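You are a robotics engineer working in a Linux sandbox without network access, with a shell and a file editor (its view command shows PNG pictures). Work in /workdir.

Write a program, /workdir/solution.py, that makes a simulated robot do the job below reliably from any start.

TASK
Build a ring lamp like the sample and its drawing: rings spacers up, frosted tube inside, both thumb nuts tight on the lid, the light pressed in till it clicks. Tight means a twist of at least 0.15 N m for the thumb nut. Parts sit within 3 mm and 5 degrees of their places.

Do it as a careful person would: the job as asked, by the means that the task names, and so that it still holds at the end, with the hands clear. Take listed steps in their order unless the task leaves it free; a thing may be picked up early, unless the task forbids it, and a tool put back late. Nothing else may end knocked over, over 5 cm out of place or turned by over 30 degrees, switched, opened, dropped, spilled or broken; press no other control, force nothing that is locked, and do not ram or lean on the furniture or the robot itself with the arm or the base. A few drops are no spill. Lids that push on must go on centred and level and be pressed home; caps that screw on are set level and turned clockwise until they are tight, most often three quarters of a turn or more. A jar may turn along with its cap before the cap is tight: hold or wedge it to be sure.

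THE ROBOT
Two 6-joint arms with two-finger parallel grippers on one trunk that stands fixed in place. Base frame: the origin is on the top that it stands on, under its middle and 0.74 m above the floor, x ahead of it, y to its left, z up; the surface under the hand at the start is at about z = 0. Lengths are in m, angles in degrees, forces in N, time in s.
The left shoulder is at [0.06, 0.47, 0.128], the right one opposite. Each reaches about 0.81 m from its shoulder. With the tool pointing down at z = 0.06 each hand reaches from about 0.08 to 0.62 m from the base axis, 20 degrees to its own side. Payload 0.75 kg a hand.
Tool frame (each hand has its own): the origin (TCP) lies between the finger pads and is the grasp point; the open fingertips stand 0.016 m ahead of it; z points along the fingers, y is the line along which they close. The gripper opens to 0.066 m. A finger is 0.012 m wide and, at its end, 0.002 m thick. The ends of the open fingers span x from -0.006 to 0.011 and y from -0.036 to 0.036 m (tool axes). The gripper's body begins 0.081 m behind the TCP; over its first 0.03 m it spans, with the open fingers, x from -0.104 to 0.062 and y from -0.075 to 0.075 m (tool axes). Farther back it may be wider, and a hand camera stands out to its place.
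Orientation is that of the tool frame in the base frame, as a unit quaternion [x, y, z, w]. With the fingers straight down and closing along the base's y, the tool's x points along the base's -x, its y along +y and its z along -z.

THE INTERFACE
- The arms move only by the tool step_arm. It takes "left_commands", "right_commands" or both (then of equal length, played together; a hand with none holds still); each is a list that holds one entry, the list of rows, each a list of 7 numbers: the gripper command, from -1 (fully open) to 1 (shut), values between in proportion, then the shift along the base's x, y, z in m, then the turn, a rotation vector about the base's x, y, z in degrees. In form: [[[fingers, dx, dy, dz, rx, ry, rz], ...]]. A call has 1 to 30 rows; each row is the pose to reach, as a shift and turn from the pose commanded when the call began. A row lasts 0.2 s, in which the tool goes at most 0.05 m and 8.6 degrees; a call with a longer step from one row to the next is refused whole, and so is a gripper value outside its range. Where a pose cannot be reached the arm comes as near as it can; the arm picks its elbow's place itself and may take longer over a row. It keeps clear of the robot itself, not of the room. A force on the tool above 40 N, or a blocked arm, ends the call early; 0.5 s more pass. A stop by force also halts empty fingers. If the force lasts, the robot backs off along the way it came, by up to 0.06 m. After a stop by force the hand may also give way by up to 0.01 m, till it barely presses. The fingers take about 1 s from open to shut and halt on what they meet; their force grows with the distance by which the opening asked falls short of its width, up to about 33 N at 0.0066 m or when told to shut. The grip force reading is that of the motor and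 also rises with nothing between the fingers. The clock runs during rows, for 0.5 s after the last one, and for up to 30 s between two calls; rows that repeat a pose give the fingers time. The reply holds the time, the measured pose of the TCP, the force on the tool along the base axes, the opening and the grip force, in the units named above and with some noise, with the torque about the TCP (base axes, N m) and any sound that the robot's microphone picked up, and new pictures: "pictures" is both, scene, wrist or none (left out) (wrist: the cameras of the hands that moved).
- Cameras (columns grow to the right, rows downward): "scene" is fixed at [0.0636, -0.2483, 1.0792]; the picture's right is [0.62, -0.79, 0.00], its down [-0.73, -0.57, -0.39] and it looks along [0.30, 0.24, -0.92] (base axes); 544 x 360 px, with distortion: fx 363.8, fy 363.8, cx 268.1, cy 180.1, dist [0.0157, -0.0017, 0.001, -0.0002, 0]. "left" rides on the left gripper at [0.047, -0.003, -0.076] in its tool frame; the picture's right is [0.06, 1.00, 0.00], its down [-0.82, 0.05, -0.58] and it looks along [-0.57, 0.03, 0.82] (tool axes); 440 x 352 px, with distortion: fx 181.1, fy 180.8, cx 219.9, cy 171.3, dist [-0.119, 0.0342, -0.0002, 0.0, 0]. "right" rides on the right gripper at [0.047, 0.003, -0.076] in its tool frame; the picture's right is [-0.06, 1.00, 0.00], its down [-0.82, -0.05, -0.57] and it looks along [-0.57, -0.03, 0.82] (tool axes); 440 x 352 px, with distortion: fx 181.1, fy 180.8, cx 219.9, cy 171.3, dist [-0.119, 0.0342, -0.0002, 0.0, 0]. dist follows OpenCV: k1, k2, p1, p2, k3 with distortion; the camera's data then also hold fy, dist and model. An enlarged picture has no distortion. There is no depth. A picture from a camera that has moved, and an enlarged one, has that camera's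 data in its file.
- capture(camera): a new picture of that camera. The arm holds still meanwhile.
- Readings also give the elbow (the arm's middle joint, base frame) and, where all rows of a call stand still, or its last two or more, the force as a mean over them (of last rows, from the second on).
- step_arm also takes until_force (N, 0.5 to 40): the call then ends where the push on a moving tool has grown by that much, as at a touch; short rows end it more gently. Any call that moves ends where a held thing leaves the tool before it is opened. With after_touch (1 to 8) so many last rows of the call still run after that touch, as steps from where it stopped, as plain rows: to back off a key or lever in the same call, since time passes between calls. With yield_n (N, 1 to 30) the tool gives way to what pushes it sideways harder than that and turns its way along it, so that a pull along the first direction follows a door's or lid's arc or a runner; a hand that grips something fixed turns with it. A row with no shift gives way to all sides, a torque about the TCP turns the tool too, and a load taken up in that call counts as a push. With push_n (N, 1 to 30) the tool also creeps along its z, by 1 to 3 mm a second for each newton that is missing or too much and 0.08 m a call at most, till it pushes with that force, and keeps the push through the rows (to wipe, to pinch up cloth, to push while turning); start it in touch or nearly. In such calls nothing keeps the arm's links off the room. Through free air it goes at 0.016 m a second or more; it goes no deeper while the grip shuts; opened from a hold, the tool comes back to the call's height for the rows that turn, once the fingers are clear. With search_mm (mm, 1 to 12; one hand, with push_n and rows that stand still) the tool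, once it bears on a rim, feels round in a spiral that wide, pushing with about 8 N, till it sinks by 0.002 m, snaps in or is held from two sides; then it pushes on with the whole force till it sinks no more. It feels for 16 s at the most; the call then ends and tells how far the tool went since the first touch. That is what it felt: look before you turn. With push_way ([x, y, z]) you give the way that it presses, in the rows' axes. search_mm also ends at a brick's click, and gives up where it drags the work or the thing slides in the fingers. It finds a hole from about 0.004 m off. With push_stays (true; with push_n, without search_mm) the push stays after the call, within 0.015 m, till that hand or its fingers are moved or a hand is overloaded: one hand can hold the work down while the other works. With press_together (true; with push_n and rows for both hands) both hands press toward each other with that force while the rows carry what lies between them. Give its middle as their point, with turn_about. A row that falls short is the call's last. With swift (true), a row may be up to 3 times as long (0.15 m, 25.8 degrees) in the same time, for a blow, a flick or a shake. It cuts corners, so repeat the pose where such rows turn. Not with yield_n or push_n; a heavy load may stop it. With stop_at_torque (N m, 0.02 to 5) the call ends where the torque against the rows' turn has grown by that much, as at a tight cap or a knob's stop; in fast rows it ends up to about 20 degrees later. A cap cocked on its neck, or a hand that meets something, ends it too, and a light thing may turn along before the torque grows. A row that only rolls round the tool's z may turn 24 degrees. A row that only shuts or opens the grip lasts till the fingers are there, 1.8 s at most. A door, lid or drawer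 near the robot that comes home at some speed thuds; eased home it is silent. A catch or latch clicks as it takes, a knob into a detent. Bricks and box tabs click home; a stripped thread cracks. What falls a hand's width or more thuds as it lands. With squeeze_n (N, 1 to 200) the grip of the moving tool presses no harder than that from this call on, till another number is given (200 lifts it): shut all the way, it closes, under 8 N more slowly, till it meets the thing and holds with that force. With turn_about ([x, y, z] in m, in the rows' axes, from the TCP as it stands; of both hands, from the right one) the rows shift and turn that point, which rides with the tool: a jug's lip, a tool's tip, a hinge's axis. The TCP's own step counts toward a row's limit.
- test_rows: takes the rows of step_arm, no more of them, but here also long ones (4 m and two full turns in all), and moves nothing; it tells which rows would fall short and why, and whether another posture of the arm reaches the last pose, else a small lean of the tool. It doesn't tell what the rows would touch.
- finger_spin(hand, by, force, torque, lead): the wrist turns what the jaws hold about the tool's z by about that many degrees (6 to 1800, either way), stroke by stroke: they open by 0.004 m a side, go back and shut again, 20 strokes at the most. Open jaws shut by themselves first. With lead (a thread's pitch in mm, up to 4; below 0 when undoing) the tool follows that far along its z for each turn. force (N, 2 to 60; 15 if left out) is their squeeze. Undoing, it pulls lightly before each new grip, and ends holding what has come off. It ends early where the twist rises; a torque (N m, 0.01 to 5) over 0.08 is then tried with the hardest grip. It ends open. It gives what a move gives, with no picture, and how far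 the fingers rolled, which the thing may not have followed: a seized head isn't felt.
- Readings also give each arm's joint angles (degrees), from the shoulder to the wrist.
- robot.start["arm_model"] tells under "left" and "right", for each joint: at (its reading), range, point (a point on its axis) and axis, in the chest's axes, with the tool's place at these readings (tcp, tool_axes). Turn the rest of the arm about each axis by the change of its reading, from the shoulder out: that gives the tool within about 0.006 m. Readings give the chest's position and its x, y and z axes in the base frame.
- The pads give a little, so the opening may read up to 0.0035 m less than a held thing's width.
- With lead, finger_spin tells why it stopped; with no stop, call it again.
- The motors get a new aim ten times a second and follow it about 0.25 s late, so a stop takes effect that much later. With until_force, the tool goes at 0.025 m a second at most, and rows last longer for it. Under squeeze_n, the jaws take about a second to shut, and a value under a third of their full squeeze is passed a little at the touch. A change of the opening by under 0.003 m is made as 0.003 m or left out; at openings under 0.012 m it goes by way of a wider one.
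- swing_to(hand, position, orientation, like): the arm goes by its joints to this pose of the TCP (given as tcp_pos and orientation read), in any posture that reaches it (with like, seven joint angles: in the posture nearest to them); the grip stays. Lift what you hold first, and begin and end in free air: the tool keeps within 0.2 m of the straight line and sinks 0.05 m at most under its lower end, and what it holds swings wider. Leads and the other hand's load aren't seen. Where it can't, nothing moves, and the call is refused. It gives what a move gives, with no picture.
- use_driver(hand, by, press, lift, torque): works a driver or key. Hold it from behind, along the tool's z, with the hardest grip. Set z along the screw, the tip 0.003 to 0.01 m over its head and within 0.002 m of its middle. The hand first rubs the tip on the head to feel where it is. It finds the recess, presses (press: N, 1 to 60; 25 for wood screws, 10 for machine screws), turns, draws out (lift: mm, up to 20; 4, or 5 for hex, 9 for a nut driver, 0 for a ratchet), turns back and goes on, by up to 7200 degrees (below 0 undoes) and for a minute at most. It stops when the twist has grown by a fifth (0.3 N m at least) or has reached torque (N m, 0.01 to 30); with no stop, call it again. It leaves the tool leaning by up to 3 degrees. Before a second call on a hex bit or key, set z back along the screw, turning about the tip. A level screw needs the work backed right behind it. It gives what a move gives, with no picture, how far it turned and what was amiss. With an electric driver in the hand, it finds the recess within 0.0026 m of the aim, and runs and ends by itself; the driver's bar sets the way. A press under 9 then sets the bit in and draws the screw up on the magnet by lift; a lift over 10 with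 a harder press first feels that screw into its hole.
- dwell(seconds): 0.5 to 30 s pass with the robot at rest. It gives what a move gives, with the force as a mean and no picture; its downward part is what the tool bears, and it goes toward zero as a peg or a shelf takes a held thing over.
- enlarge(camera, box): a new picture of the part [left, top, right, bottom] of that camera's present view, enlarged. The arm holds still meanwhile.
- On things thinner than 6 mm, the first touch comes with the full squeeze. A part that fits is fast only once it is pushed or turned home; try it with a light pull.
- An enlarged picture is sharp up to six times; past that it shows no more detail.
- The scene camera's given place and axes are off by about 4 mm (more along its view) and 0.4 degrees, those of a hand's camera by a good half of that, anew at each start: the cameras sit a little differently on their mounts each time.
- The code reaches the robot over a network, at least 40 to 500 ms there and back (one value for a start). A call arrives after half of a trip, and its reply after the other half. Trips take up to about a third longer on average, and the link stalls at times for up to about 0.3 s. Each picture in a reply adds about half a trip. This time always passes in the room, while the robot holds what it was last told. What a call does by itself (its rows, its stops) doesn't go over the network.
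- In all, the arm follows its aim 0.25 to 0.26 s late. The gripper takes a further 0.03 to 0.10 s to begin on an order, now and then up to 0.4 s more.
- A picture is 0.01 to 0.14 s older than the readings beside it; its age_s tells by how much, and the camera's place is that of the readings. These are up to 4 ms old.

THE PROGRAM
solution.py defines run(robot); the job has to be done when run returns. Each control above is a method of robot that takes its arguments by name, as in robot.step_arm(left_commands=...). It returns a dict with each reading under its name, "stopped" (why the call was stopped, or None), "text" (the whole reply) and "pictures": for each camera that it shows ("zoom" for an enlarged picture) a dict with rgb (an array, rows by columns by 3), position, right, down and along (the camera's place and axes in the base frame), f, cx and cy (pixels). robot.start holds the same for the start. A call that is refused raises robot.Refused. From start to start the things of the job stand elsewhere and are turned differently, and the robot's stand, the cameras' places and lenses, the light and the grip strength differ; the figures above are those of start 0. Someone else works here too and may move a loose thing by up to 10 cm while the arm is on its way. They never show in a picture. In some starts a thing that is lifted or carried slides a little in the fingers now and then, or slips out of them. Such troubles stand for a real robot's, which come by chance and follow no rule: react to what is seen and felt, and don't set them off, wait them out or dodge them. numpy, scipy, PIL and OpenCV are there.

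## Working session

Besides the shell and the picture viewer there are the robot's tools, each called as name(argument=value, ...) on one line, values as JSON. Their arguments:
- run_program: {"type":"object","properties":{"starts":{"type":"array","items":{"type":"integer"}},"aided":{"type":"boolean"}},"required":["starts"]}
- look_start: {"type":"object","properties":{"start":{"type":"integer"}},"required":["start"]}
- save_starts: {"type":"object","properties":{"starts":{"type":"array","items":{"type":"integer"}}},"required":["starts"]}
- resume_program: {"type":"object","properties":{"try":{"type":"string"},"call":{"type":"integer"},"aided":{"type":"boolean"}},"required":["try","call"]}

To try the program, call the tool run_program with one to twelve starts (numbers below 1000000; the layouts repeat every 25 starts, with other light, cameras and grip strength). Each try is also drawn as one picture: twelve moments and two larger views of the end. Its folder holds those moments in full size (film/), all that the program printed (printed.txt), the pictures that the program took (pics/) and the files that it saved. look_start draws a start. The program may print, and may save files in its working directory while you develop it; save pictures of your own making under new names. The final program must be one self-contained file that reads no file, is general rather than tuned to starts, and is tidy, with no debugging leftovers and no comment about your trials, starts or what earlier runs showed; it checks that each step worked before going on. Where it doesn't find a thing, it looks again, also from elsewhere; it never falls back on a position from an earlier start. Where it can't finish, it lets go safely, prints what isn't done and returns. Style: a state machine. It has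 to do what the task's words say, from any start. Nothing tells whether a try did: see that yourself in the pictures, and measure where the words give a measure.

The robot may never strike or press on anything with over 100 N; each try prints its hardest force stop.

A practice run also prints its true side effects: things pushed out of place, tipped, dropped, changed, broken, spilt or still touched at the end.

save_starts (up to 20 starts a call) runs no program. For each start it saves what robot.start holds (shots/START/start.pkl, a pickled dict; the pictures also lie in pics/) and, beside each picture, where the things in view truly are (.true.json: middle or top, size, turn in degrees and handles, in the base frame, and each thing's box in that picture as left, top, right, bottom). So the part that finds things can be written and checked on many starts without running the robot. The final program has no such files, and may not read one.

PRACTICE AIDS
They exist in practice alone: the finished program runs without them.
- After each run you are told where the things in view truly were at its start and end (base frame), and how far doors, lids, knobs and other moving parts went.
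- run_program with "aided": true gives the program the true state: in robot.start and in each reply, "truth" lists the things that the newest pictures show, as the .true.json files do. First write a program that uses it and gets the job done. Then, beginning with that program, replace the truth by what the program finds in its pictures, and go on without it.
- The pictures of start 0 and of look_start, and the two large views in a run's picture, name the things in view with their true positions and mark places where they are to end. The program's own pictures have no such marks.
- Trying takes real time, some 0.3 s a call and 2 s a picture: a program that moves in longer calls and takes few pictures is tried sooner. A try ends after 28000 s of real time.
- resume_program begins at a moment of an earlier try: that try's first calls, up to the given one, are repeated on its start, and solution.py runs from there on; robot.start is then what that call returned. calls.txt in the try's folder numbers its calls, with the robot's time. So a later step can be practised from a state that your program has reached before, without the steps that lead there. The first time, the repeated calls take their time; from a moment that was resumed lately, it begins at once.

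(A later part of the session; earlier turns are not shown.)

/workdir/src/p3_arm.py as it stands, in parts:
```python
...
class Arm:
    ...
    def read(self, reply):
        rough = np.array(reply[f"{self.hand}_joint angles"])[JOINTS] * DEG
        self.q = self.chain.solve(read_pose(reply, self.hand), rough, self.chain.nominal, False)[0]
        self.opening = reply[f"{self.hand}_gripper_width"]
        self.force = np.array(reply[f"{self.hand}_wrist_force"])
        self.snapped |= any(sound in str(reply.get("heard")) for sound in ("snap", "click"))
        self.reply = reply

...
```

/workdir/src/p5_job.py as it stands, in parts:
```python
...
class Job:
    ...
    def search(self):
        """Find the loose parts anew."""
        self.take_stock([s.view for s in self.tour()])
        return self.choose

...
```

run_program(starts=[8,10,12,15,16,17,23,14], aided=true)

```text
start 8: the program ran to its end; ended at 2734 s after 1136 calls; force stops 0; side effects: none; picture: runs/038_start8/film.png
truly, at the start (base frame, m): lamp base middle [0.368, 0.035, 0.078], turned -92.0 degrees; frosted tube middle [0.41, -0.469, 0.055], turned -96.0 degrees; lamp lid middle [0.236, 0.474, 0.005], turned -13.0 degrees; small lamp ring middle [0.189, -0.142, 0.007], turned -75.0 degrees; medium lamp ring middle [0.275, 0.33, 0.007], turned -130.0 degrees; large lamp ring middle [0.452, -0.139, 0.007], turned -71.0 degrees; widest lamp ring middle [0.43, 0.2, 0.007], turned -20.0 degrees; widest lamp ring middle [0.259, -0.305, 0.007], turned -95.0 degrees; large lamp ring middle [0.44, 0.404, 0.007], turned -41.0 degrees; medium lamp ring middle [0.548, -0.32, 0.007], turned -108.0 degrees; small lamp ring middle [0.22, 0.175, 0.007], turned -161.0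 degrees; thumb nut middle [0.192, 0.061, 0.008], turned -129.0 degrees; thumb nut middle [0.24, -0.044, 0.008], turned -79.0 degrees; lamp light middle [0.477, -0.015, 0.018], turned -75.0 degrees
truly, at the end (base frame, m): lamp base middle [0.364, 0.044, 0.078], turned -99.0 degrees; frosted tube middle [0.365, 0.043, 0.081], turned 89.0 degrees; lamp lid middle [0.364, 0.045, 0.142], turned 81.0 degrees; small lamp ring middle [0.364, 0.044, 0.131], turned -99.0 degrees; medium lamp ring middle [0.364, 0.043, 0.047], turned -99.0 degrees; large lamp ring middle [0.364, 0.044, 0.103], turned -99.0 degrees; widest lamp ring middle [0.364, 0.043, 0.075], turned -98.0 degrees; widest lamp ring middle [0.364, 0.044, 0.089], turned -99.0 degrees; large lamp ring middle [0.364, 0.044, 0.061], turned -99.0 degrees; medium lamp ring middle [0.364, 0.044, 0.117], turned -98.0 degrees; small lamp ring middle [0.364, 0.044, 0.033], turned -99.0 degrees; thumb nut middle [0.37, 0.079, 0.155], turned -112.0 degrees; thumb nut middle [0.358, 0.008, 0.155], turned 134.0 degrees; lamp light middle [0.364, 0.045, 0.149], turned 117.0 degrees; large engraved plate middle [0.195, -0.78, 0.064], turned -90.0 degrees; large drilled plate middle [0.327, -0.78, 0.057], turned -90.0 degrees
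Setback: the light is not where it was
cpu 214

start 10: the program ran to its end; ended at 1825 s after 574 calls; force stops 0; side effects: none; picture: runs/038_start10/film.png
truly, at the start (base frame, m): lamp base middle [0.362, 0.035, 0.078], turned -89.0 degrees; frosted tube middle [0.37, -0.456, 0.055], turned -89.0 degrees; lamp lid middle [0.334, 0.455, 0.005], turned 4.0 degrees; small lamp ring middle [0.226, -0.073, 0.007], turned -82.0 degrees; medium lamp ring middle [0.173, 0.325, 0.007], turned -112.0 degrees; large lamp ring middle [0.456, -0.179, 0.007], turned -96.0 degrees; widest lamp ring middle [0.433, 0.204, 0.007], turned -14.0 degrees; widest lamp ring middle [0.227, -0.316, 0.007], turned -106.0 degrees; large lamp ring middle [0.472, 0.403, 0.007], turned -56.0 degrees; medium lamp ring middle [0.52, -0.326, 0.007], turned -77.0 degrees; small lamp ring middle [0.264, 0.187, 0.007], turned -165.0 degrees; thumb nut middle [0.2, 0.035, 0.008], turned -58.0 degrees; thumb nut middle [0.259, 0.055, 0.008], turned -89.0 degrees; lamp light middle [0.453, -0.061, 0.018], turned -80.0 degrees
truly, at the end (base frame, m): lamp base middle [0.35, 0.038, 0.078], turned -100.0 degrees; frosted tube middle [0.35, 0.037, 0.081], turned -141.0 degrees; lamp lid middle [0.35, 0.038, 0.142], turned 80.0 degrees; small lamp ring middle [0.349, 0.038, 0.131], turned -100.0 degrees; medium lamp ring middle [0.35, 0.039, 0.047], turned 81.0 degrees; large lamp ring middle [0.35, 0.039, 0.103], turned -100.0 degrees; widest lamp ring middle [0.349, 0.038, 0.075], turned -101.0 degrees; widest lamp ring middle [0.35, 0.038, 0.089], turned 80.0 degrees; large lamp ring middle [0.35, 0.038, 0.061], turned -100.0 degrees; medium lamp ring middle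 [0.349, 0.038, 0.117], turned -100.0 degrees; small lamp ring middle [0.35, 0.039, 0.033], turned 80.0 degrees; thumb nut middle [0.356, 0.074, 0.155], turned 69.0 degrees; thumb nut middle [0.343, 0.003, 0.155], turned -159.0 degrees; lamp light middle [0.35, 0.038, 0.149], turned 109.0 degrees; large engraved plate middle [0.195, -0.78, 0.064], turned -90.0 degrees; large drilled plate middle [0.327, -0.78, 0.057], turned -90.0 degrees
Setback: the small is not where it was
cpu 190

start 12: the program ran to its end; ended at 6690 s after 3265 calls; force stops 0; side effects: none; picture: runs/038_start12/film.png
truly, at the start (base frame, m): lamp base middle [0.356, 0.005, 0.078], turned -102.0 degrees; frosted tube middle [0.384, -0.453, 0.055], turned -77.0 degrees; lamp lid middle [0.23, 0.489, 0.005], turned -43.0 degrees; small lamp ring middle [0.203, -0.124, 0.007], turned -84.0 degrees; medium lamp ring middle [0.19, 0.328, 0.007], turned -153.0 degrees; large lamp ring middle [0.472, -0.175, 0.007], turned -80.0 degrees; widest lamp ring middle [0.476, 0.179, 0.007], turned 9.0 degrees; widest lamp ring middle [0.29, -0.31, 0.007], turned -86.0 degrees; large lamp ring middle [0.481, 0.381, 0.007], turned -34.0 degrees; medium lamp ring middle [0.512, -0.331, 0.007], turned -93.0 degrees; small lamp ring middle [0.3, 0.16, 0.007], turned -147.0 degrees; thumb nut middle [0.177, -0.008, 0.008], turned -106.0 degrees; thumb nut middle [0.185, 0.06, 0.008], turned -90.0 degrees; lamp light middle [0.49, -0.051, 0.018], turned -70.0 degrees
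truly, at the end (base frame, m): lamp base middle [0.368, -0.002, 0.078], turned -122.0 degrees; frosted tube middle [0.369, -0.003, 0.081], turned 90.0 degrees; lamp lid middle [0.369, -0.001, 0.142], turned 59.0 degrees; small lamp ring middle [0.369, -0.002, 0.033], turned -122.0 degrees; medium lamp ring middle [0.368, -0.002, 0.116], turned -122.0 degrees; large lamp ring middle [0.368, -0.003, 0.06], turned 58.0 degrees; widest lamp ring middle [0.368, -0.002, 0.088], turned -121.0 degrees; widest lamp ring middle [0.369, -0.002, 0.074], turned -121.0 degrees; large lamp ring middle [0.368, -0.002, 0.102], turned -122.0 degrees; medium lamp ring middle [0.369, -0.002, 0.047], turned -122.0 degrees; small lamp ring middle [0.368, -0.002, 0.13], turned -122.0 degrees; thumb nut middle [0.349, -0.032, 0.154], turned -17.0 degrees; thumb nut middle [0.388, 0.028, 0.154], turned -80.0 degrees; lamp light middle [0.369, -0.001, 0.148], turned -40.0 degrees; large engraved plate middle [0.195, -0.78, 0.064], turned -90.0 degrees; large drilled plate middle [0.327, -0.78, 0.057], turned -90.0 degrees
Setback: the tube does not go in
cpu 220

start 15: the program ran to its end; ended at 2059 s after 636 calls; force stops 0; side effects: none; picture: runs/038_start15/film.png
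truly, at the start (base frame, m): lamp base middle [0.335, 0.03, 0.078], turned -93.0 degrees; frosted tube middle [0.379, -0.432, 0.055], turned -54.0 degrees; lamp lid middle [0.283, 0.467, 0.005], turned 1.0 degrees; small lamp ring middle [0.332, -0.162, 0.007], turned -91.0 degrees; medium lamp ring middle [0.235, 0.331, 0.007], turned -114.0 degrees; large lamp ring middle [0.475, -0.142, 0.007], turned -116.0 degrees; widest lamp ring middle [0.495, 0.193, 0.007], turned -7.0 degrees; widest lamp ring middle [0.275, -0.305, 0.007], turned -100.0 degrees; large lamp ring middle [0.443, 0.4, 0.007], turned -62.0 degrees; medium lamp ring middle [0.541, -0.314, 0.007], turned -106.0 degrees; small lamp ring middle [0.305, 0.187, 0.007], turned -170.0 degrees; thumb nut middle [0.23, 0.045, 0.008], turned -87.0 degrees; thumb nut middle [0.237, -0.028, 0.008], turned -66.0 degrees; lamp light middle [0.504, 0.058, 0.018], turned -113.0 degrees
truly, at the end (base frame, m): lamp base middle [0.336, 0.025, 0.078], turned -104.0 degrees; lamp lid middle [0.336, 0.024, 0.142], turned 76.0 degrees; small lamp ring middle [0.335, 0.024, 0.131], turned -104.0 degrees; medium lamp ring middle [0.337, 0.025, 0.047], turned -104.0 degrees; large lamp ring middle [0.335, 0.024, 0.103], turned -104.0 degrees; widest lamp ring middle [0.336, 0.024, 0.089], turned -104.0 degrees; widest lamp ring middle [0.336, 0.025, 0.075], turned -103.0 degrees; large lamp ring middle [0.337, 0.025, 0.061], turned -104.0 degrees; medium lamp ring middle [0.335, 0.024, 0.117], turned -104.0 degrees; small lamp ring middle [0.336, 0.025, 0.033], turned 77.0 degrees; thumb nut middle [0.327, -0.01, 0.155], turned -119.0 degrees; thumb nut middle [0.345, 0.06, 0.155], turned -153.0 degrees;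 lamp light middle [0.336, 0.024, 0.149], turned 174.0 degrees; large engraved plate middle [0.195, -0.78, 0.064], turned -90.0 degrees; large drilled plate middle [0.327, -0.78, 0.057], turned -90.0 degrees
Setback: the nut does not go in
cpu 176

start 16: the program ran to its end; ended at 1760 s after 612 calls; force stops 0; side effects: none; picture: runs/038_start16/film.png
truly, at the start (base frame, m): lamp base middle [0.326, 0.019, 0.078], turned -94.0 degrees; frosted tube middle [0.508, -0.357, 0.055], turned -81.0 degrees; lamp lid middle [0.268, 0.507, 0.005], turned 12.0 degrees; small lamp ring middle [0.229, -0.126, 0.007], turned -55.0 degrees; medium lamp ring middle [0.266, 0.33, 0.007], turned -128.0 degrees; large lamp ring middle [0.493, -0.132, 0.007], turned -81.0 degrees; widest lamp ring middle [0.538, 0.169, 0.007], turned 19.0 degrees; widest lamp ring middle [0.201, -0.321, 0.007], turned -131.0 degrees; large lamp ring middle [0.478, 0.356, 0.007], turned -59.0 degrees; medium lamp ring middle [0.395, -0.304, 0.007], turned -77.0 degrees; small lamp ring middle [0.209, 0.154, 0.007], turned -173.0 degrees; thumb nut middle [0.211, 0.055, 0.008], turned -105.0 degrees; thumb nut middle [0.197, -0.024, 0.008], turned -111.0 degrees; lamp light middle [0.426, 0.043, 0.018], turned -103.0 degrees
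truly, at the end (base frame, m): lamp base middle [0.329, 0.017, 0.078], turned -98.0 degrees; lamp lid middle [0.329, 0.017, 0.142], turned 82.0 degrees; small lamp ring middle [0.329, 0.017, 0.131], turned -98.0 degrees; medium lamp ring middle [0.328, 0.017, 0.047], turned -98.0 degrees; large lamp ring middle [0.329, 0.017, 0.103], turned -98.0 degrees; widest lamp ring middle [0.328, 0.016, 0.089], turned -98.0 degrees; widest lamp ring middle [0.329, 0.016, 0.075], turned 82.0 degrees; large lamp ring middle [0.329, 0.017, 0.061], turned -98.0 degrees; medium lamp ring middle [0.329, 0.017, 0.117], turned -97.0 degrees; small lamp ring middle [0.329, 0.017, 0.033], turned -98.0 degrees; thumb nut middle [0.324, -0.019, 0.155], turned -106.0 degrees; thumb nut middle [0.334, 0.053, 0.155], turned -51.0 degrees; lamp light middle [0.329, 0.017, 0.149], turned 14.0 degrees; large engraved plate middle [0.195, -0.78, 0.064], turned -90.0 degrees; large drilled plate middle [0.327, -0.78, 0.057], turned -90.0 degrees
cpu 134

start 17: the program ran to its end; ended at 1668 s after 567 calls; force stops 0; side effects: none; picture: runs/038_start17/film.png
truly, at the start (base frame, m): lamp base middle [0.329, 0.021, 0.078], turned -93.0 degrees; frosted tube middle [0.445, -0.438, 0.055], turned -117.0 degrees; lamp lid middle [0.364, 0.469, 0.005], turned 6.0 degrees; small lamp ring middle [0.263, -0.135, 0.007], turned -91.0 degrees; medium lamp ring middle [0.199, 0.337, 0.007], turned -110.0 degrees; large lamp ring middle [0.47, -0.139, 0.007], turned -68.0 degrees; widest lamp ring middle [0.45, 0.21, 0.007], turned -2.0 degrees; widest lamp ring middle [0.242, -0.312, 0.007], turned -113.0 degrees; large lamp ring middle [0.445, 0.392, 0.007],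 turned -37.0 degrees; medium lamp ring middle [0.494, -0.308, 0.007], turned -54.0 degrees; small lamp ring middle [0.299, 0.167, 0.007], turned -167.0 degrees; thumb nut middle [0.229, 0.03, 0.008], turned -87.0 degrees; thumb nut middle [0.192, -0.026, 0.008], turned -76.0 degrees; lamp light middle [0.352, -0.078, 0.018], turned -61.0 degrees
truly, at the end (base frame, m): lamp base middle [0.347, 0.019, 0.078], turned -105.0 degrees; frosted tube middle [0.349, 0.017, 0.081], turned -161.0 degrees; lamp lid middle [0.347, 0.018, 0.142], turned 76.0 degrees; small lamp ring middle [0.348, 0.018, 0.131], turned -104.0 degrees; medium lamp ring middle [0.348, 0.019, 0.047], turned 76.0 degrees; large lamp ring middle [0.347, 0.019, 0.103], turned 76.0 degrees; widest lamp ring middle [0.348, 0.019, 0.089], turned -105.0 degrees; widest lamp ring middle [0.348, 0.019, 0.075], turned -104.0 degrees; large lamp ring middle [0.348, 0.018, 0.061], turned 75.0 degrees; medium lamp ring middle [0.347, 0.019, 0.117], turned -104.0 degrees; small lamp ring middle [0.347, 0.019, 0.033], turned 75.0 degrees; thumb nut middle [0.338, -0.016, 0.155], turned 55.0 degrees; thumb nut middle [0.357, 0.053, 0.155], turned -71.0 degrees; lamp light middle [0.347, 0.018, 0.149], turned -138.0 degrees; large engraved plate middle [0.195, -0.78, 0.064], turned -90.0 degrees; large drilled plate middle [0.327, -0.78, 0.057], turned -90.0 degrees
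cpu 127

start 23: the program ran to its end; ended at 2351 s after 685 calls; force stops 0; side effects: none; picture: runs/038_start23/film.png
truly, at the start (base frame, m): lamp base middle [0.32, 0.011, 0.078], turned -84.0 degrees; frosted tube middle [0.362, -0.396, 0.055], turned -78.0 degrees; lamp lid middle [0.277, 0.495, 0.005], turned -8.0 degrees; small lamp ring middle [0.271, -0.127, 0.007], turned -73.0 degrees; medium lamp ring middle [0.192, 0.348, 0.007], turned -152.0 degrees; large lamp ring middle [0.428, -0.138, 0.007], turned -103.0 degrees; widest lamp ring middle [0.484, 0.188, 0.007], turned 0.0 degrees; widest lamp ring middle [0.222, -0.289, 0.007], turned -94.0 degrees; large lamp ring middle [0.461, 0.384, 0.007], turned -18.0 degrees; medium lamp ring middle [0.417, -0.291, 0.007], turned -93.0 degrees; small lamp ring middle [0.171, 0.159, 0.007], turned -142.0 degrees; thumb nut middle [0.178, 0.009, 0.008], turned -85.0 degrees; thumb nut middle [0.206, 0.054, 0.008], turned -86.0 degrees; lamp light middle [0.429, -0.012, 0.018], turned -77.0 degrees
truly, at the end (base frame, m): lamp base middle [0.329, 0.0, 0.078], turned -99.0 degrees; frosted tube middle [0.329, -0.001, 0.081], turned -145.0 degrees; lamp lid middle [0.329, -0.001, 0.142], turned -99.0 degrees; small lamp ring middle [0.329, -0.001, 0.13], turned -99.0 degrees; medium lamp ring middle [0.33, 0.0, 0.047], turned -100.0 degrees; large lamp ring middle [0.329, 0.0, 0.06], turned -100.0 degrees; widest lamp ring middle [0.329, -0.001, 0.088], turned -100.0 degrees; widest lamp ring middle [0.329, 0.0, 0.074], turned -99.0 degrees; large lamp ring middle [0.33, -0.001, 0.102], turned -99.0 degrees; medium lamp ring middle [0.329, -0.001, 0.116], turned 80.0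 degrees; small lamp ring middle [0.33, 0.0, 0.033], turned -100.0 degrees; thumb nut middle [0.335, 0.035, 0.154], turned -119.0 degrees; thumb nut middle [0.323, -0.036, 0.154], turned -30.0 degrees; lamp light middle [0.329, -0.001, 0.148], turned 59.0 degrees; large drilled plate middle [0.327, -0.78, 0.057], turned -90.0 degrees; large engraved plate middle [0.195, -0.78, 0.064], turned -90.0 degrees
Setback: the medium does not go in
cpu 185

start 14: the program ran to its end; ended at 3048 s after 1080 calls; force stops 0; side effects: none; picture: runs/038_start14/film.png
truly, at the start (base frame, m): lamp base middle [0.349, 0.024, 0.078], turned -99.0 degrees; frosted tube middle [0.349, -0.474, 0.055], turned -59.0 degrees; lamp lid middle [0.298, 0.478, 0.005], turned -4.0 degrees; small lamp ring middle [0.17, -0.039, 0.007], turned -93.0 degrees; medium lamp ring middle [0.233, 0.328, 0.007], turned -116.0 degrees; large lamp ring middle [0.437, -0.136, 0.007], turned -86.0 degrees; widest lamp ring middle [0.436, 0.198, 0.007], turned -14.0 degrees; widest lamp ring middle [0.21, -0.322, 0.007], turned -113.0 degrees; large lamp ring middle [0.451, 0.41, 0.007], turned -60.0 degrees; medium lamp ring middle [0.38, -0.335, 0.007], turned -87.0 degrees; small lamp ring middle [0.194, 0.185, 0.007], turned -157.0 degrees; thumb nut middle [0.239, 0.067, 0.008], turned -82.0 degrees; thumb nut middle [0.251, -0.004, 0.008], turned -112.0 degrees; lamp light middle [0.477, -0.009, 0.018], turned -77.0 degrees
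truly, at the end (base frame, m): lamp base middle [0.359, 0.013, 0.078], turned -116.0 degrees; frosted tube middle [0.36, 0.012, 0.081], turned 138.0 degrees; lamp lid middle [0.358, 0.012, 0.142], turned -117.0 degrees; small lamp ring middle [0.358, 0.013, 0.13], turned -117.0 degrees; medium lamp ring middle [0.358, 0.012, 0.047], turned -116.0 degrees; large lamp ring middle [0.359, 0.013, 0.06], turned -117.0 degrees; widest lamp ring middle [0.359, 0.012, 0.074], turned -116.0 degrees; widest lamp ring middle [0.358, 0.013, 0.088], turned 64.0 degrees; large lamp ring middle [0.358, 0.012, 0.102], turned -117.0 degrees; medium lamp ring middle [0.358, 0.013, 0.116], turned 64.0 degrees; small lamp ring middle [0.359, 0.013, 0.033], turned -116.0 degrees; thumb nut middle [0.375, 0.045, 0.154], turned -3.0 degrees; thumb nut middle [0.343, -0.02, 0.154], turned -118.0 degrees; lamp light middle [0.358, 0.012, 0.148], turned -86.0 degrees; large engraved plate middle [0.195, -0.78, 0.064], turned -90.0 degrees; large drilled plate middle [0.327, -0.78, 0.057], turned -90.0 degrees
Setback: the large is not where it was
cpu 167
```

```bash
cd /workdir; for s in 8 10 12 14 15 16 17 23; do echo "== $s"; grep -c . runs/038_start$s/notes.txt; awk '/^\[/{k=$4" "$5} /stroke/{c[k]++} END{for(x in c) if(c[x]>8) printf "%s:%d  ",x,c[x]; print ""}' runs/038_start$s/notes.txt; grep -E "SETBACK|reseat" runs/038_start$s/notes.txt; done; ls runs/038_start15 | head -20
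```

```text
== 8
579
8 sink:31  
    SETBACK the light is not where it was
== 10
350
8 sink:19  10 set_on:9  
    SETBACK the small is not where it was
== 12
1563
8 sink:60  
    SETBACK the tube does not go in
== 14
578
8 sink:21  7 thread:14  
    SETBACK the large is not where it was
== 15
385
8 sink:24  11 set_on:33  
    SETBACK the nut does not go in
== 16
369
8 sink:21  
== 17
339
8 sink:21  10 set_on:12  
== 23
397
8 sink:19  6 thread:35  
    SETBACK the medium does not go in
calls.txt
ck_0042.pkl
ck_0060.pkl
ck_0071.pkl
ck_0078.pkl
ck_0080.pkl
ck_0088.pkl
ck_0095.pkl
ck_0097.pkl
ck_0105.pkl
ck_0113.pkl
ck_0115.pkl
ck_0128.pkl
ck_0135.pkl
ck_0137.pkl
ck_0150.pkl
ck_0157.pkl
ck_0159.pkl
ck_0172.pkl
ck_0179.pkl
```

View /workdir/runs/038_start15/film.png

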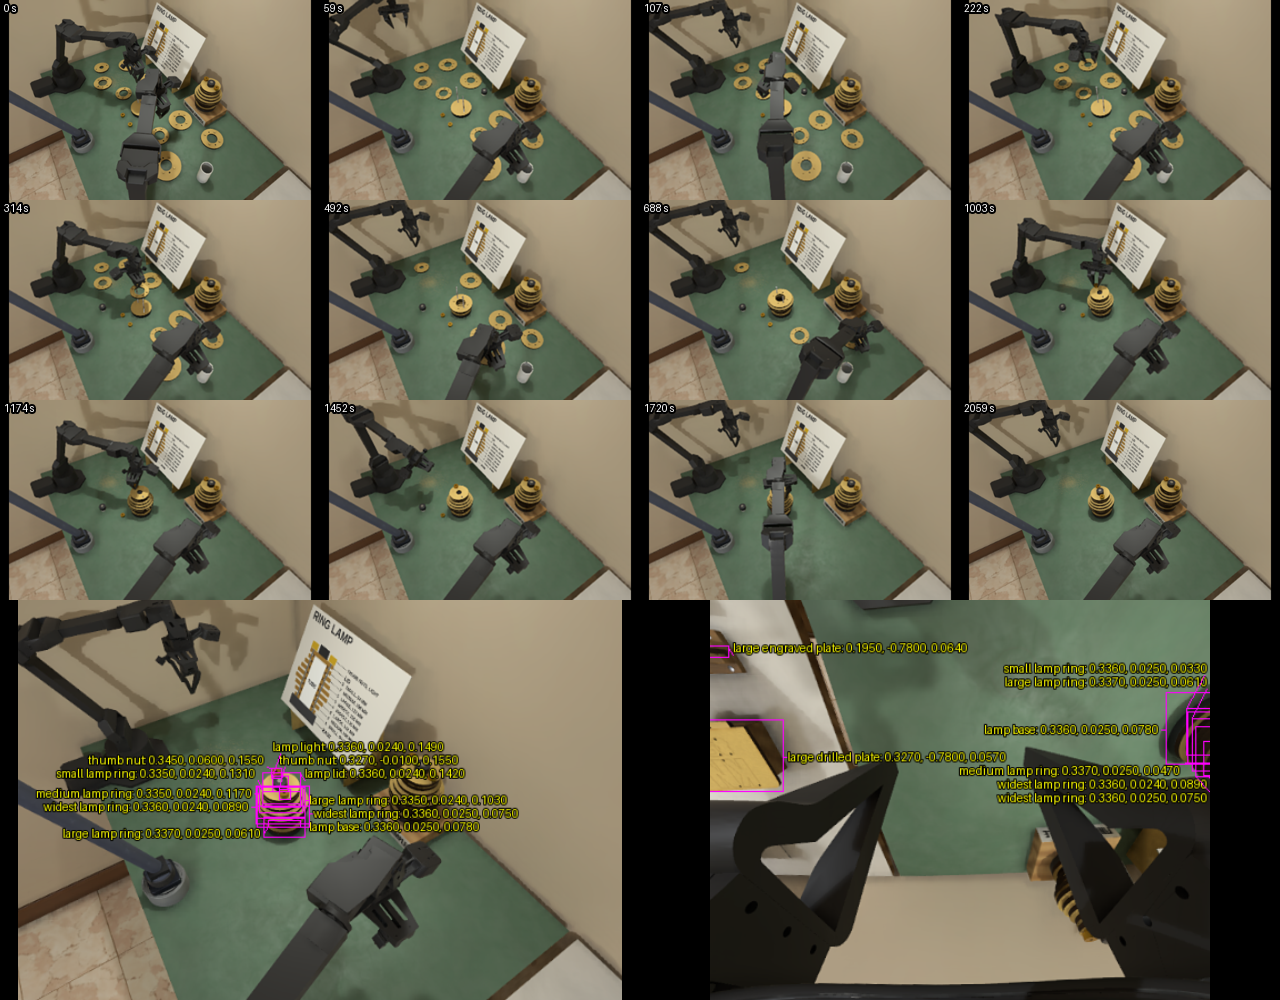

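```bash
cd /workdir; for s in 12 8 14; do echo "== $s"; grep '^\[' runs/038_start$s/notes.txt | awk '$4>=8' | tr '\n' ';' | sed 's/step //g' | cut -c1-2500; echo; done
```

```text
== 12
[219] t=754 8 choose;[221] t=764 8 inspect;[223] t=775 8 pick;[231] t=795 8 bring;[234] t=807 8 sink;[273] t=904 8 recover;[286] t=936 8 search;[326] t=1114 8 choose;[326] t=1114 8 inspect;[328] t=1155 8 pick;[337] t=1175 8 bring;[340] t=1188 8 sink;[371] t=1237 8 check;[373] t=1249 9 choose;[375] t=1257 9 inspect;[377] t=1268 9 pick;[385] t=1290 9 bring;[387] t=1302 9 thread;[393] t=1315 9 check;[395] t=1325 10 choose;[395] t=1325 10 pick;[403] t=1353 10 bring;[406] t=1363 10 set_on;[413] t=1377 10 screw;[536] t=1684 10 check;[538] t=1692 11 choose;[540] t=1708 11 inspect;[542] t=1718 11 pick;[550] t=1737 11 bring;[553] t=1747 11 set_on;[560] t=1761 11 screw;[917] t=2482 11 check;[919] t=2490 11 screw;[1578] t=3641 11 check;[1580] t=3649 11 screw;[2262] t=4837 11 check;[2264] t=4846 11 screw;[2944] t=6068 11 check;[2946] t=6077 11 screw;[3232] t=6600 11 check;[3234] t=6609 12 choose;[3234] t=6609 12 pick;[3242] t=6630 12 bring;[3245] t=6641 12 set_on;[3250] t=6651 12 press;[3261] t=6675 12 check;[3263] t=6684 13 choose;[3263] t=6684 13 finish;

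== 8
[276] t=988 8 choose;[278] t=997 8 inspect;[280] t=1008 8 pick;[290] t=1029 8 bring;[293] t=1044 8 sink;[329] t=1113 8 check;[332] t=1128 9 choose;[334] t=1134 9 inspect;[336] t=1144 9 pick;[345] t=1169 9 bring;[347] t=1177 9 thread;[353] t=1189 9 check;[355] t=1200 10 choose;[355] t=1200 10 pick;[366] t=1226 10 bring;[368] t=1232 10 set_on;[374] t=1243 10 screw;[478] t=1500 10 check;[480] t=1510 11 choose;[480] t=1510 11 pick;[492] t=1542 11 bring;[494] t=1547 11 set_on;[499] t=1558 11 screw;[888] t=2286 11 check;[890] t=2295 11 screw;[1099] t=2632 11 check;[1101] t=2640 12 choose;[1103] t=2647 12 inspect;[1105] t=2657 12 pick;[1113] t=2674 12 bring;[1116] t=2685 12 set_on;[1121] t=2696 12 press;[1132] t=2719 12 check;[1134] t=2728 13 choose;[1134] t=2728 13 finish;

== 14
[294] t=1129 8 choose;[296] t=1137 8 inspect;[298] t=1148 8 pick;[306] t=1170 8 bring;[309] t=1183 8 sink;[332] t=1225 8 check;[335] t=1241 9 choose;[337] t=1247 9 inspect;[339] t=1258 9 pick;[348] t=1281 9 bring;[349] t=1287 9 thread;[355] t=1301 9 check;[357] t=1312 10 choose;[357] t=1312 10 pick;[366] t=1340 10 bring;[369] t=1353 10 set_on;[374] t=1364 10 screw;[727] t=2168 10 check;[729] t=2177 10 screw;[918] t=2565 10 check;[920] t=2574 11 choose;[922] t=2583 11 inspect;[924] t=2595 11 pick;[933] t=2620 11 bring;[936] t=2635 11 set_on;[941] t=2647 11 screw;[1049] t=2954 11 check;[1051] t=2963 12 choose;[1051] t=2963 12 pick;[1059] t=2988 12 bring;[1062] t=2998 12 set_on;[1067] t=3009 12 press;[1076] t=3033 12 check;[1078] t=3042 13 choose;[1078] t=3042 13 finish;
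```

```bash
cd /workdir; awk '/^\[560\]/,/^\[1578\]/' runs/038_start12/notes.txt | cut -c1-170 | head -90
```

```text
[560] t=1761 step 11 screw
    lean 0.0 right
    nut [ 0.32 -0.98  5.51] 0.74 [([0.36, 0.014, 0.078], -95.0, 0), ([0.357, -0.022, 0.16], 83.0, 0), ([0.363, 0.05, 0.154], -59.0, 0)]
       twist 0.06 False 279 0.0213 [-0.74 -2.72 -0.79] 0.6 0.12
    nut [-0.55 -3.16  4.76] 0.76 [([0.361, 0.012, 0.078], -98.0, 0), ([0.356, -0.024, 0.16], 165.0, 0), ([0.366, 0.047, 0.154], -62.0, 0)]
       twist 0.06 False 279 0.0213 [-0.31 -1.21 -0.13] 0.2 0.1
    nut [-0.73 -4.5   4.23] 0.81 [([0.362, 0.01, 0.078], -100.0, 0), ([0.356, -0.025, 0.159], -106.0, 0), ([0.368, 0.046, 0.154], -64.0, 0)]
       twist 0.06 False 279 0.0213 [-0.39 -1.23 -2.69] 0.4 0.11
    nut [-1.02 -5.41  3.23] 0.79 [([0.363, 0.009, 0.078], -102.0, 0), ([0.355, -0.026, 0.158], -15.0, 0), ([0.37, 0.044, 0.154], -65.0, 0)]
       twist 0.06 False 279 0.0213 [-0.84 -4.79  1.12] 0.8 0.09
    nut [-1.7  -8.69  2.51] 0.82 [([0.365, 0.005, 0.078], -107.0, 0), ([0.355, -0.029, 0.157], 74.0, 0), ([0.375, 0.04, 0.154], -70.0, 0)]
       twist 0.06 False 280 0.0213 [-0.31  0.35 -1.41] 0.3 0.09
    nut [-2.11 -8.91  1.67] 0.84 [([0.365, 0.005, 0.078], -107.0, 0), ([0.355, -0.029, 0.157], 164.0, 0), ([0.375, 0.039, 0.154], -71.0, 0)]
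       twist 0.06 False 279 0.0213 [-0.67 -5.24 -2.24] 1.2 0.16
    nut [ -2.85 -12.75   1.36] 0.69 [([0.368, 0.0, 0.078], -113.0, 0), ([0.354, -0.033, 0.156], -106.0, 0), ([0.382, 0.033, 0.154], -77.0, 0)]
       twist 0.06 False 279 0.0213 [-0.36  0.79 -1.26] 0.3 0.11
    nut [ -3.09 -12.74   0.12] 0.76 [([0.368, -0.001, 0.078], -113.0, 0), ([0.353, -0.034, 0.155], -16.0, 0), ([0.382, 0.032, 0.154], -77.0, 0)]
       twist 0.06 False 279 0.0213 [-0.32  0.03  3.34] 0.4 0.11
    nut [ -3.37 -12.95  -0.72] 0.78 [([0.368, -0.001, 0.078], -114.0, 0), ([0.353, -0.034, 0.154], 75.0, 0), ([0.382, 0.032, 0.154], -77.0, 0)]
    stop stopped in row 3 (right hand): the torque grew by the amount asked; the commanded pose is now the measured one
       twist 0.06 True 19 0.0213 [-1.09  0.06  0.16] 0.1 -0.13
    nut [ -3.43 -13.11   0.08] 0.73 [([0.368, -0.001, 0.078], -114.0, 0), ([0.353, -0.034, 0.154], 64.0, 0), ([0.382, 0.032, 0.154], -77.0, 0)]
       twist 0.24 False 40 0.0217 [-0.26 -0.16 -3.19] 0.1 0.17
    nut [ -3.31 -13.06  -0.02] 0.79 [([0.368, -0.001, 0.078], -114.0, 0), ([0.353, -0.034, 0.154], 22.0, 0), ([0.382, 0.032, 0.154], -77.0, 0)]
       twist 0.24 False 39 0.0228 [0.15 0.29 1.56] 1.4 0.26
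    nut [ -3.62 -12.94  -0.06] 0.86 [([0.368, -0.001, 0.078], -114.0, 0), ([0.353, -0.034, 0.154], -10.0, 0), ([0.382, 0.032, 0.154], -77.0, 0)]
    stop stopped in row 9 (right hand): the torque grew by the amount asked; the commanded pose is now the measured one
       twist 0.22 True 21 0.0217 [1.3  1.24 0.71] 1.3 -0.18
    nut [ -3.26 -12.74  -0.36] 0.73 [([0.368, -0.001, 0.078], -114.0, 0), ([0.353, -0.034, 0.154], -9.0, 0), ([0.382, 0.032, 0.154], -77.0, 0)]
    stop stopped in row 9 (right hand): the torque grew by the amount asked; the commanded pose is now the measured one
       twist 0.22 True 22 0.0213 [-0.2  -0.34  0.04] 0.5 -0.13
    nut [ -3.49 -12.89  -0.42] 0.82 [([0.368, -0.001, 0.078], -114.0, 0), ([0.353, -0.034, 0.154], -10.0, 0), ([0.382, 0.032, 0.154], -77.0, 0)]
    stop stopped in row 9 (right hand): the torque grew by the amount asked; the commanded pose is now the measured one
       twist 0.2 True 22 0.0213 [-0.4  -0.72  0.16] 0.7 -0.15
    nut [ -3.57 -12.93   0.09] 0.79 [([0.368, -0.001, 0.078], -114.0, 0), ([0.353, -0.034, 0.154], -10.0, 0), ([0.382, 0.032, 0.154], -77.0, 0)]
    stop stopped in row 9 (right hand): the torque grew by the amount asked; the commanded pose is now the measured one
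       twist 0.18 True 22 0.0213 [ 0.31 -0.03 -0.85] 0.1 -0.12
    nut [ -3.21 -12.82  -0.53] 0.72 [([0.368, -0.001, 0.078], -114.0, 0), ([0.353, -0.034, 0.154], -10.0, 0), ([0.382, 0.032, 0.154], -77.0, 0)]
    stop stopped in row 3 (right hand): the torque grew by the amount asked; the commanded pose is now the measured one
       twist 0.06 True 5 0.0213 [ 1.64  0.83 -4.05] 1.2 -0.18
    nut [ -3.51 -13.11   0.  ] 0.86 [([0.368, -0.001, 0.078], -114.0, 0), ([0.353, -0.034, 0.154], -7.0, 0), ([0.382, 0.032, 0.154], -77.0, 0)]
    stop stopped in row 9 (right hand): the torque grew by the amount asked; the commanded pose is now the measured one
       twist 0.24 True 22 0.0213 [ 0.09  0.18 -0.08] 1.1 -0.17
    nut [ -3.61 -12.8   -0.46] 0.79 [([0.368, -0.001, 0.078], -114.0, 0), ([0.353, -0.034, 0.154], -10.0, 0), ([0.382, 0.032, 0.154], -77.0, 0)]
    stop stopped in row 9 (right hand): the torque grew by the amount asked; the commanded pose is now the measured one
       twist 0.24 True 22 0.0213 [-0.09 -0.62  0.27] 0.3 -0.11
    nut [ -3.54 -12.93  -0.14] 0.83 [([0.368, -0.001, 0.078], -114.0, 0), ([0.353, -0.034, 0.154], -10.0, 0), ([0.382, 0.032, 0.154], -77.0, 0)]
    stop stopped in row 9 (right hand): the torque grew by the amount asked; the commanded pose is now the measured one
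       twist 0.22 True 23 0.0213 [-0.26 -0.94 -0.67] 0.3 -0.1
    nut [ -3.32 -12.99  -0.07] 0.76 [([0.368, -0.001, 0.078], -114.0, 0), ([0.353, -0.034, 0.154], -10.0, 0), ([0.382, 0.032, 0.154], -77.0, 0)]
    stop stopped in row 9 (right hand): the torque grew by the amount asked; the commanded pose is now the measured one
       twist 0.22 True 22 0.0213 [-0.34 -0.57 -1.06] 0.4 -0.1
    nut [ -3.33 -12.88   0.05] 0.82 [([0.368, -0.001, 0.078], -114.0, 0), ([0.353, -0.034, 0.154], -10.0, 0), ([0.382, 0.032, 0.154], -77.0, 0)]
    stop stopped in row 9 (right hand): the torque grew by the amount asked; the commanded pose is now the measured one
       twist 0.2 True 21 0.0217 [ 0.96  1.48 -1.66] 0.5 -0.14
    nut [ -3.66 -13.07   0.12] 0.76 [([0.368, -0.001, 0.078], -114.0, 0), ([0.353, -0.034, 0.154], -10.0, 0), ([0.382, 0.032, 0.154], -77.0, 0)]
    stop stopped in row 9 (right hand): the torque grew by the amount asked; the commanded pose is now the measured one
       twist 0.18 True 22 0.0213 [-0.31 -0.5  -0.55] 0.2 -0.14
    nut [ -3.4  -12.74  -0.5 ] 0.65 [([0.368, -0.001, 0.078], -114.0, 0), ([0.353, -0.034, 0.154], -10.0, 0), ([0.382, 0.032, 0.154], -77.0, 0)]
    stop stopped in row 3 (right hand): the torque grew by the amount asked; the commanded pose is now the measured one
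       twist 0.06 True 5 0.0213 [1.83 0.38 1.18] 0.9 -0.17
    nut [ -3.7  -13.35   0.23] 0.71 [([0.368, -0.001, 0.078], -114.0, 0), ([0.353, -0.034, 0.154], -8.0, 0), ([0.382, 0.032, 0.154], -76.0, 0)]
    stop stopped in row 9 (right hand): the torque grew by the amount asked; the commanded pose is now the measured one
       twist 0.24 True 23 0.0213 [ 0.21  0.09 -1.81] 1.0 -0.12
    nut [ -3.53 -13.12  -0.03] 0.79 [([0.368, -0.001, 0.078], -114.0, 0), ([0.353, -0.034, 0.154], -10.0, 0), ([0.382, 0.032, 0.154], -77.0, 0)]
    stop stopped in row 9 (right hand): the torque grew by the amount asked; the commanded pose is now the measured one
       twist 0.24 True 21 0.0213 [ 0.07  0.18 -0.15] 0.1 -0.12
    nut [ -3.68 -12.99  -0.3 ] 0.83 [([0.368, -0.001, 0.078], -114.0, 0), ([0.353, -0.034, 0.154], -10.0, 0), ([0.382, 0.032, 0.154], -77.0, 0)]
    stop stopped in row 9 (right hand): the torque grew by the amount asked; the commanded pose is now the measured one
       twist 0.22 True 22 0.0213 [-0.28 -0.79  0.14] 0.5 -0.16
    nut [ -3.5  -12.96  -0.19] 0.81 [([0.368, -0.001, 0.078], -114.0, 0), ([0.353, -0.034, 0.154], -10.0, 0), ([0.382, 0.032, 0.154], -77.0, 0)]
    stop stopped in row 9 (right hand): the torque grew by the amount asked; the commanded pose is now the measured one
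       twist 0.22 True 22 0.0213 [-0.25 -0.52  0.01] 0.4 -0.16
    nut [ -3.52 -12.99  -0.39] 0.78 [([0.368, -0.001, 0.078], -114.0, 0), ([0.353, -0.034, 0.154], -10.0, 0), ([0.382, 0.032, 0.154], -77.0, 0)]
    stop stopped in row 9 (right hand): the torque grew by the amount asked; the commanded pose is now the measured one
       twist 0.2 True 23 0.0213 [-0.76 -1.31  0.04] 0.6 -0.15
    nut [ -3.67 -13.12  -0.14] 0.83 [([0.368, -0.001, 0.078], -114.0, 0), ([0.353, -0.034, 0.154], -10.0, 0), ([0.382, 0.032, 0.154], -77.0, 0)]
    stop stopped in row 9 (right hand): the torque grew by the amount asked; the commanded pose is now the measured one
       twist 0.18 True 22 0.0213 [-0.66 -1.   -0.82] 0.6 -0.12
    nut [ -3.46 -12.77  -0.43] 0.74 [([0.368, -0.001, 0.078], -114.0, 0), ([0.353, -0.034, 0.154], -10.0, 0), ([0.382, 0.032, 0.154], -77.0, 0)]
    stop stopped in row 3 (right hand): the torque grew by the amount asked; the commanded pose is now the measured one
       twist 0.06 True 5 0.0213 [ 0.47  0.12 -0.67] 1.1 -0.16
    nut [ -3.67 -13.02  -0.22] 0.82 [([0.368, -0.001, 0.078], -114.0, 0), ([0.353, -0.034, 0.154], -8.0, 0), ([0.382, 0.032, 0.154], -76.0, 0)]
    stop stopped in row 9 (right hand): the torque grew by the amount asked; the commanded pose is now the measured one
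       twist 0.24 True 22 0.0213 [ 1.56  2.22 -0.06] 1.3 -0.13
    nut [ -3.68 -13.14  -0.43] 0.81 [([0.368, -0.001, 0.078], -114.0, 0), ([0.353, -0.034, 0.154], -10.0, 0), ([0.382, 0.032, 0.154], -76.0, 0)]
    stop stopped in row 10 (right hand): the torque grew by the amount asked; the commanded pose is now the measured one
       twist 0.24 True 24 0.0213 [-0.26 -0.52 -1.22] 0.2 -0.05
    nut [ -3.48 -12.71  -0.5 ] 0.74 [([0.368, -0.001, 0.078], -114.0, 0), ([0.353, -0.034, 0.154], -10.0, 0), ([0.382, 0.032, 0.154], -76.0, 0)]
    stop stopped in row 9 (right hand): the torque grew by the amount asked; the commanded pose is now the measured one
```

```bash
cd /workdir; cat > dev/w8.py <<'E'
import re,sys,ast
for run in sys.argv[1:]:
    L=open(f'runs/{run}/notes.txt').read().split('\n'); out=[]; prev=None; pend=None; row=''
    for l in L:
        if l.startswith('['):
            if out: print(run,hdr,' '.join(out[:34]),len(out)); out=[]
            hdr=l.split()[0]; prev=None; pend=None
        elif l.strip().startswith('lean'): hdr+=l.split()[2][0]
        elif l.strip().startswith('nut ['):
            t=ast.literal_eval(l[l.index('[(') :]) if '[(' in l else []
            cur=[x[1]-t[0][1] for x in t[1:]]
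            if pend and prev and len(prev)==len(cur) and cur:
                d=max(((b-a+180)%360-180 for a,b in zip(prev,cur)),key=abs)
                if pend[0]!='0.06' or pend[1]=='True': out.append(f'{pend[0][2:]}{pend[1][0]}{pend[2]}r{pend[3]}/{-d:.0f}')
            prev=cur; pend=None
        elif 'stopped in row' in l: row=re.search(r'row (\d+)',l).group(1)
        elif l.strip().startswith('twist'):
            w=l.split(); pend=(w[1],w[2],w[3],row); row=''
            last=pend
        if pend and l.strip().startswith('twist') and not L[L.index(l)+1].strip().startswith('nut'): out.append(f'END{pend[0][2:]}{pend[1][0]}{pend[2]}r{pend[3]}')
E
python dev/w8.py 038_start{8,10,12,14,15,16,17,23}
```

```text
038_start8 [374]l 06T188r6/179 24T28r11/4 24T32r12/3 22T35r14/3 END22T3r3 5
038_start8 [499]l 06T225r10/-148 24F39r/23 24T23r11/26 22T20r9/-0 22T22r9/-0 2T21r9/-0 18T19r9/-1 06T4r3/-0 24T21r9/-0 24T20r9/-0 22T20r9/-0 22T21r9/-0 2T20r9/-0 18T20r9/-0 06T3r3/-1 24T20r9/-0 24T20r9/-0 22T19r9/-0 22T20r9/-1 2T27r11/8 18T25r11/-0 06T10r3/-1 24F40r/39 24T21r9/-0 22T20r9/-0 22T20r9/-1 2T19r9/-0 18T19r9/-0 06T3r2/-1 24T19r9/-0 24T18r8/-0 22T19r8/-0 22T18r8/-1 2T17r8/-0 42
038_start8 [890]l 06T10r3/-4 24T26r11/-0 24T25r11/-1 22T26r10/-0 22T27r11/-0 2T24r10/-1 18T22r10/-2 06T6r3/-2 24T21r9/-1 24T20r9/-0 22T19r9/-1 22T19r9/-1 2T19r9/-0 18T18r8/-1 06T2r2/-1 24T19r8/-0 24T17r8/-0 22T19r8/-0 22T15r7/-1 2T17r8/-1 18T34r14/14 06T15r3/-1 24T32r13/1 24T30r12/-0 22T30r13/-0 22T34r13/-6 END2T5r3 27
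038_start10 [346]l 06T204r8/-169 END24T3r3 2
038_start10 [443]l 06T216r9/-159 END24T11r5 2
038_start12 [413]l 06T15r3/6 24F40r/40 24F39r/39 22F39r/19 END22T11r7 5
038_start12 [560]r 06T19r3/11 24F40r/42 24F39r/32 22T21r9/-1 22T22r9/1 2T22r9/-0 18T22r9/-0 06T5r3/-3 24T22r9/3 24T22r9/-0 22T23r9/-0 22T22r9/-0 2T21r9/-0 18T22r9/-0 06T5r3/-2 24T23r9/2 24T21r9/-0 22T22r9/-0 22T22r9/-0 2T23r9/-0 18T22r9/-0 06T5r3/-2 24T22r9/2 24T24r10/-0 22T22r9/-0 22T23r9/-0 2T22r9/-0 18T21r9/-1 06T6r3/-0 24T24r10/1 24T23r9/-0 22T23r9/-0 22T22r9/-0 2T22r9/-0 42
038_start12 [919]r 06T4r3/-1 24T23r9/1 24T22r9/-0 22T21r9/-0 22T22r9/-0 2T23r9/-0 18T23r9/-0 06T6r3/-1 24T23r9/1 24T22r9/-0 22T23r9/-0 22T23r9/-0 2T22r9/-0 18T21r9/-0 06T6r3/-1 24T23r10/1 24T22r9/-0 22T23r9/-0 22T22r9/-0 2T21r9/-0 18T22r9/-0 06T6r3/-1 24T23r9/2 24T22r9/-1 22T23r9/1 22T22r9/-1 2T22r9/-0 18T23r9/-0 06T6r3/-1 24T24r10/2 24T22r9/-0 22T23r10/-0 22T22r9/-1 2T22r9/-0 98
038_start12 [1580]r 06T6r3/-2 24T25r11/2 24T22r10/-0 22T22r10/-0 22T23r10/-0 2T24r10/-0 18T22r10/-0 06T7r3/-2 24T25r10/3 24T24r10/-1 22T24r10/-0 22T23r9/-0 2T24r10/1 18T23r10/-1 06T6r3/-2 24T24r10/2 24T24r10/1 22T24r10/-0 22T23r10/-0 2T23r10/-1 18T23r9/-0 06T6r3/-2 24T24r10/2 24T24r10/1 22T23r10/-1 22T24r10/1 2T23r10/-1 18T22r10/-0 06T6r3/-2 24T24r10/2 24T23r10/-1 22T24r10/1 22T24r10/-0 2T24r10/-0 98
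038_start12 [2264]r 06T7r3/-3 24T29r11/3 24T26r11/-0 22T26r11/-0 22T26r11/-0 2T25r11/-0 18T26r11/-0 06T11r4/-1 24T29r12/1 24T28r11/-0 22T28r11/-0 22T27r11/1 2T27r11/-0 18T27r11/-0 06T9r3/-3 24T28r12/3 24T27r12/-0 22T27r11/-0 22T28r11/-0 2T28r11/-0 18T28r11/1 06T10r4/-4 24T28r12/3 24T28r11/1 22T27r12/-1 22T27r11/-0 2T28r12/-1 18T27r12/-0 06T11r4/-2 24T28r12/2 24T29r12/1 22T29r12/-0 22T28r11/-0 2T28r11/-0 98
038_start12 [2946]r 06T13r3/-0 24T30r12/1 24T30r12/-0 22T32r12/-0 22T31r12/-0 2T29r12/-0 18T30r12/-0 06T13r4/-4 24T30r12/4 24T30r12/-0 22T30r12/-0 22T31r12/-0 2T29r12/-1 18T29r12/-0 06T13r3/-1 24T31r13/2 24T30r12/-0 22T30r12/-0 22T31r13/-0 2T30r12/-0 18T31r12/-0 06T13r3/-1 24T30r12/1 24T31r12/-0 22T34r13/-0 22T30r12/-0 2T30r12/-0 18T30r12/-0 06T13r3/-2 24T31r12/2 24T30r12/-0 22T31r12/-0 22T30r12/-0 2T30r12/-0 42
038_start14 [374]l 06T42r6/44 24T25r11/15 24T24r11/-0 22T25r10/-0 22T24r11/-0 2T25r11/-0 18T25r10/1 06T8r3/-5 24T25r10/5 24T26r11/-1 22T26r11/-0 22T26r10/1 2T25r11/-1 18T25r11/-0 06T7r3/-4 24T26r11/4 24T25r11/-0 22T26r11/-0 22T26r10/-0 2T25r11/-1 18T25r11/-0 06T9r3/-2 24T27r11/3 24T26r11/-1 22T26r10/1 22T27r11/-0 2T25r10/-0 18T25r11/-0 06T9r3/-4 24T27r11/4 24T26r11/-0 22T26r10/-0 22T26r11/-0 2T25r11/-0 42
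038_start14 [729]l 06T9r3/-1 24T27r11/1 24T27r11/-0 22T26r10/1 22T27r11/-1 2T26r11/-0 18T26r11/-0 06T9r3/-4 24T28r11/5 24T27r11/-1 22T27r11/-0 22T27r11/1 2T26r11/-1 18T26r11/-0 06T9r3/-4 24T29r12/5 24T26r11/-1 22T26r11/-0 22T27r11/1 2T27r11/-0 18T27r11/-1 06T8r3/-4 24T24r10/4 24T28r12/-0 22T28r12/-1 22T28r12/-0 2T29r11/2 END18T3r3 28
038_start14 [941]r 06T53r9/43 24F40r/40 24F39r/21 END22T1r3 4
038_start15 [298]l 06T196r7/-175 END24T7r4 2
038_start15 [502]r 06T249r13/-122 24T15r7/16 24F40r/29 END22T1r3 4
038_start16 [299]l 06T186r5/175 24T24r10/2 24T25r10/1 22T27r11/2 22T29r12/2 2T31r13/3 END18T2r3 7
038_start16 [419]r 06T150r19/140 24F39r/34 24T28r11/6 22T27r11/1 22T27r11/1 2T29r11/-0 18T28r12/1 06T13r4/-0 24T30r12/1 24T31r13/2 22T33r14/2 END22T3r3 12
038_start17 [304]l 06T115r15/109 24T37r14/38 END24T6r3 3
038_start17 [441]r 06T203r7/-174 END24T5r3 2
038_start23 [401]l 06T18r3/18 06T16r3/7 24F39r/40 24F39r/39 22F39r/18 END22T9r4 6
038_start23 [553]r 06T66r9/57 END24T3r3 2
```

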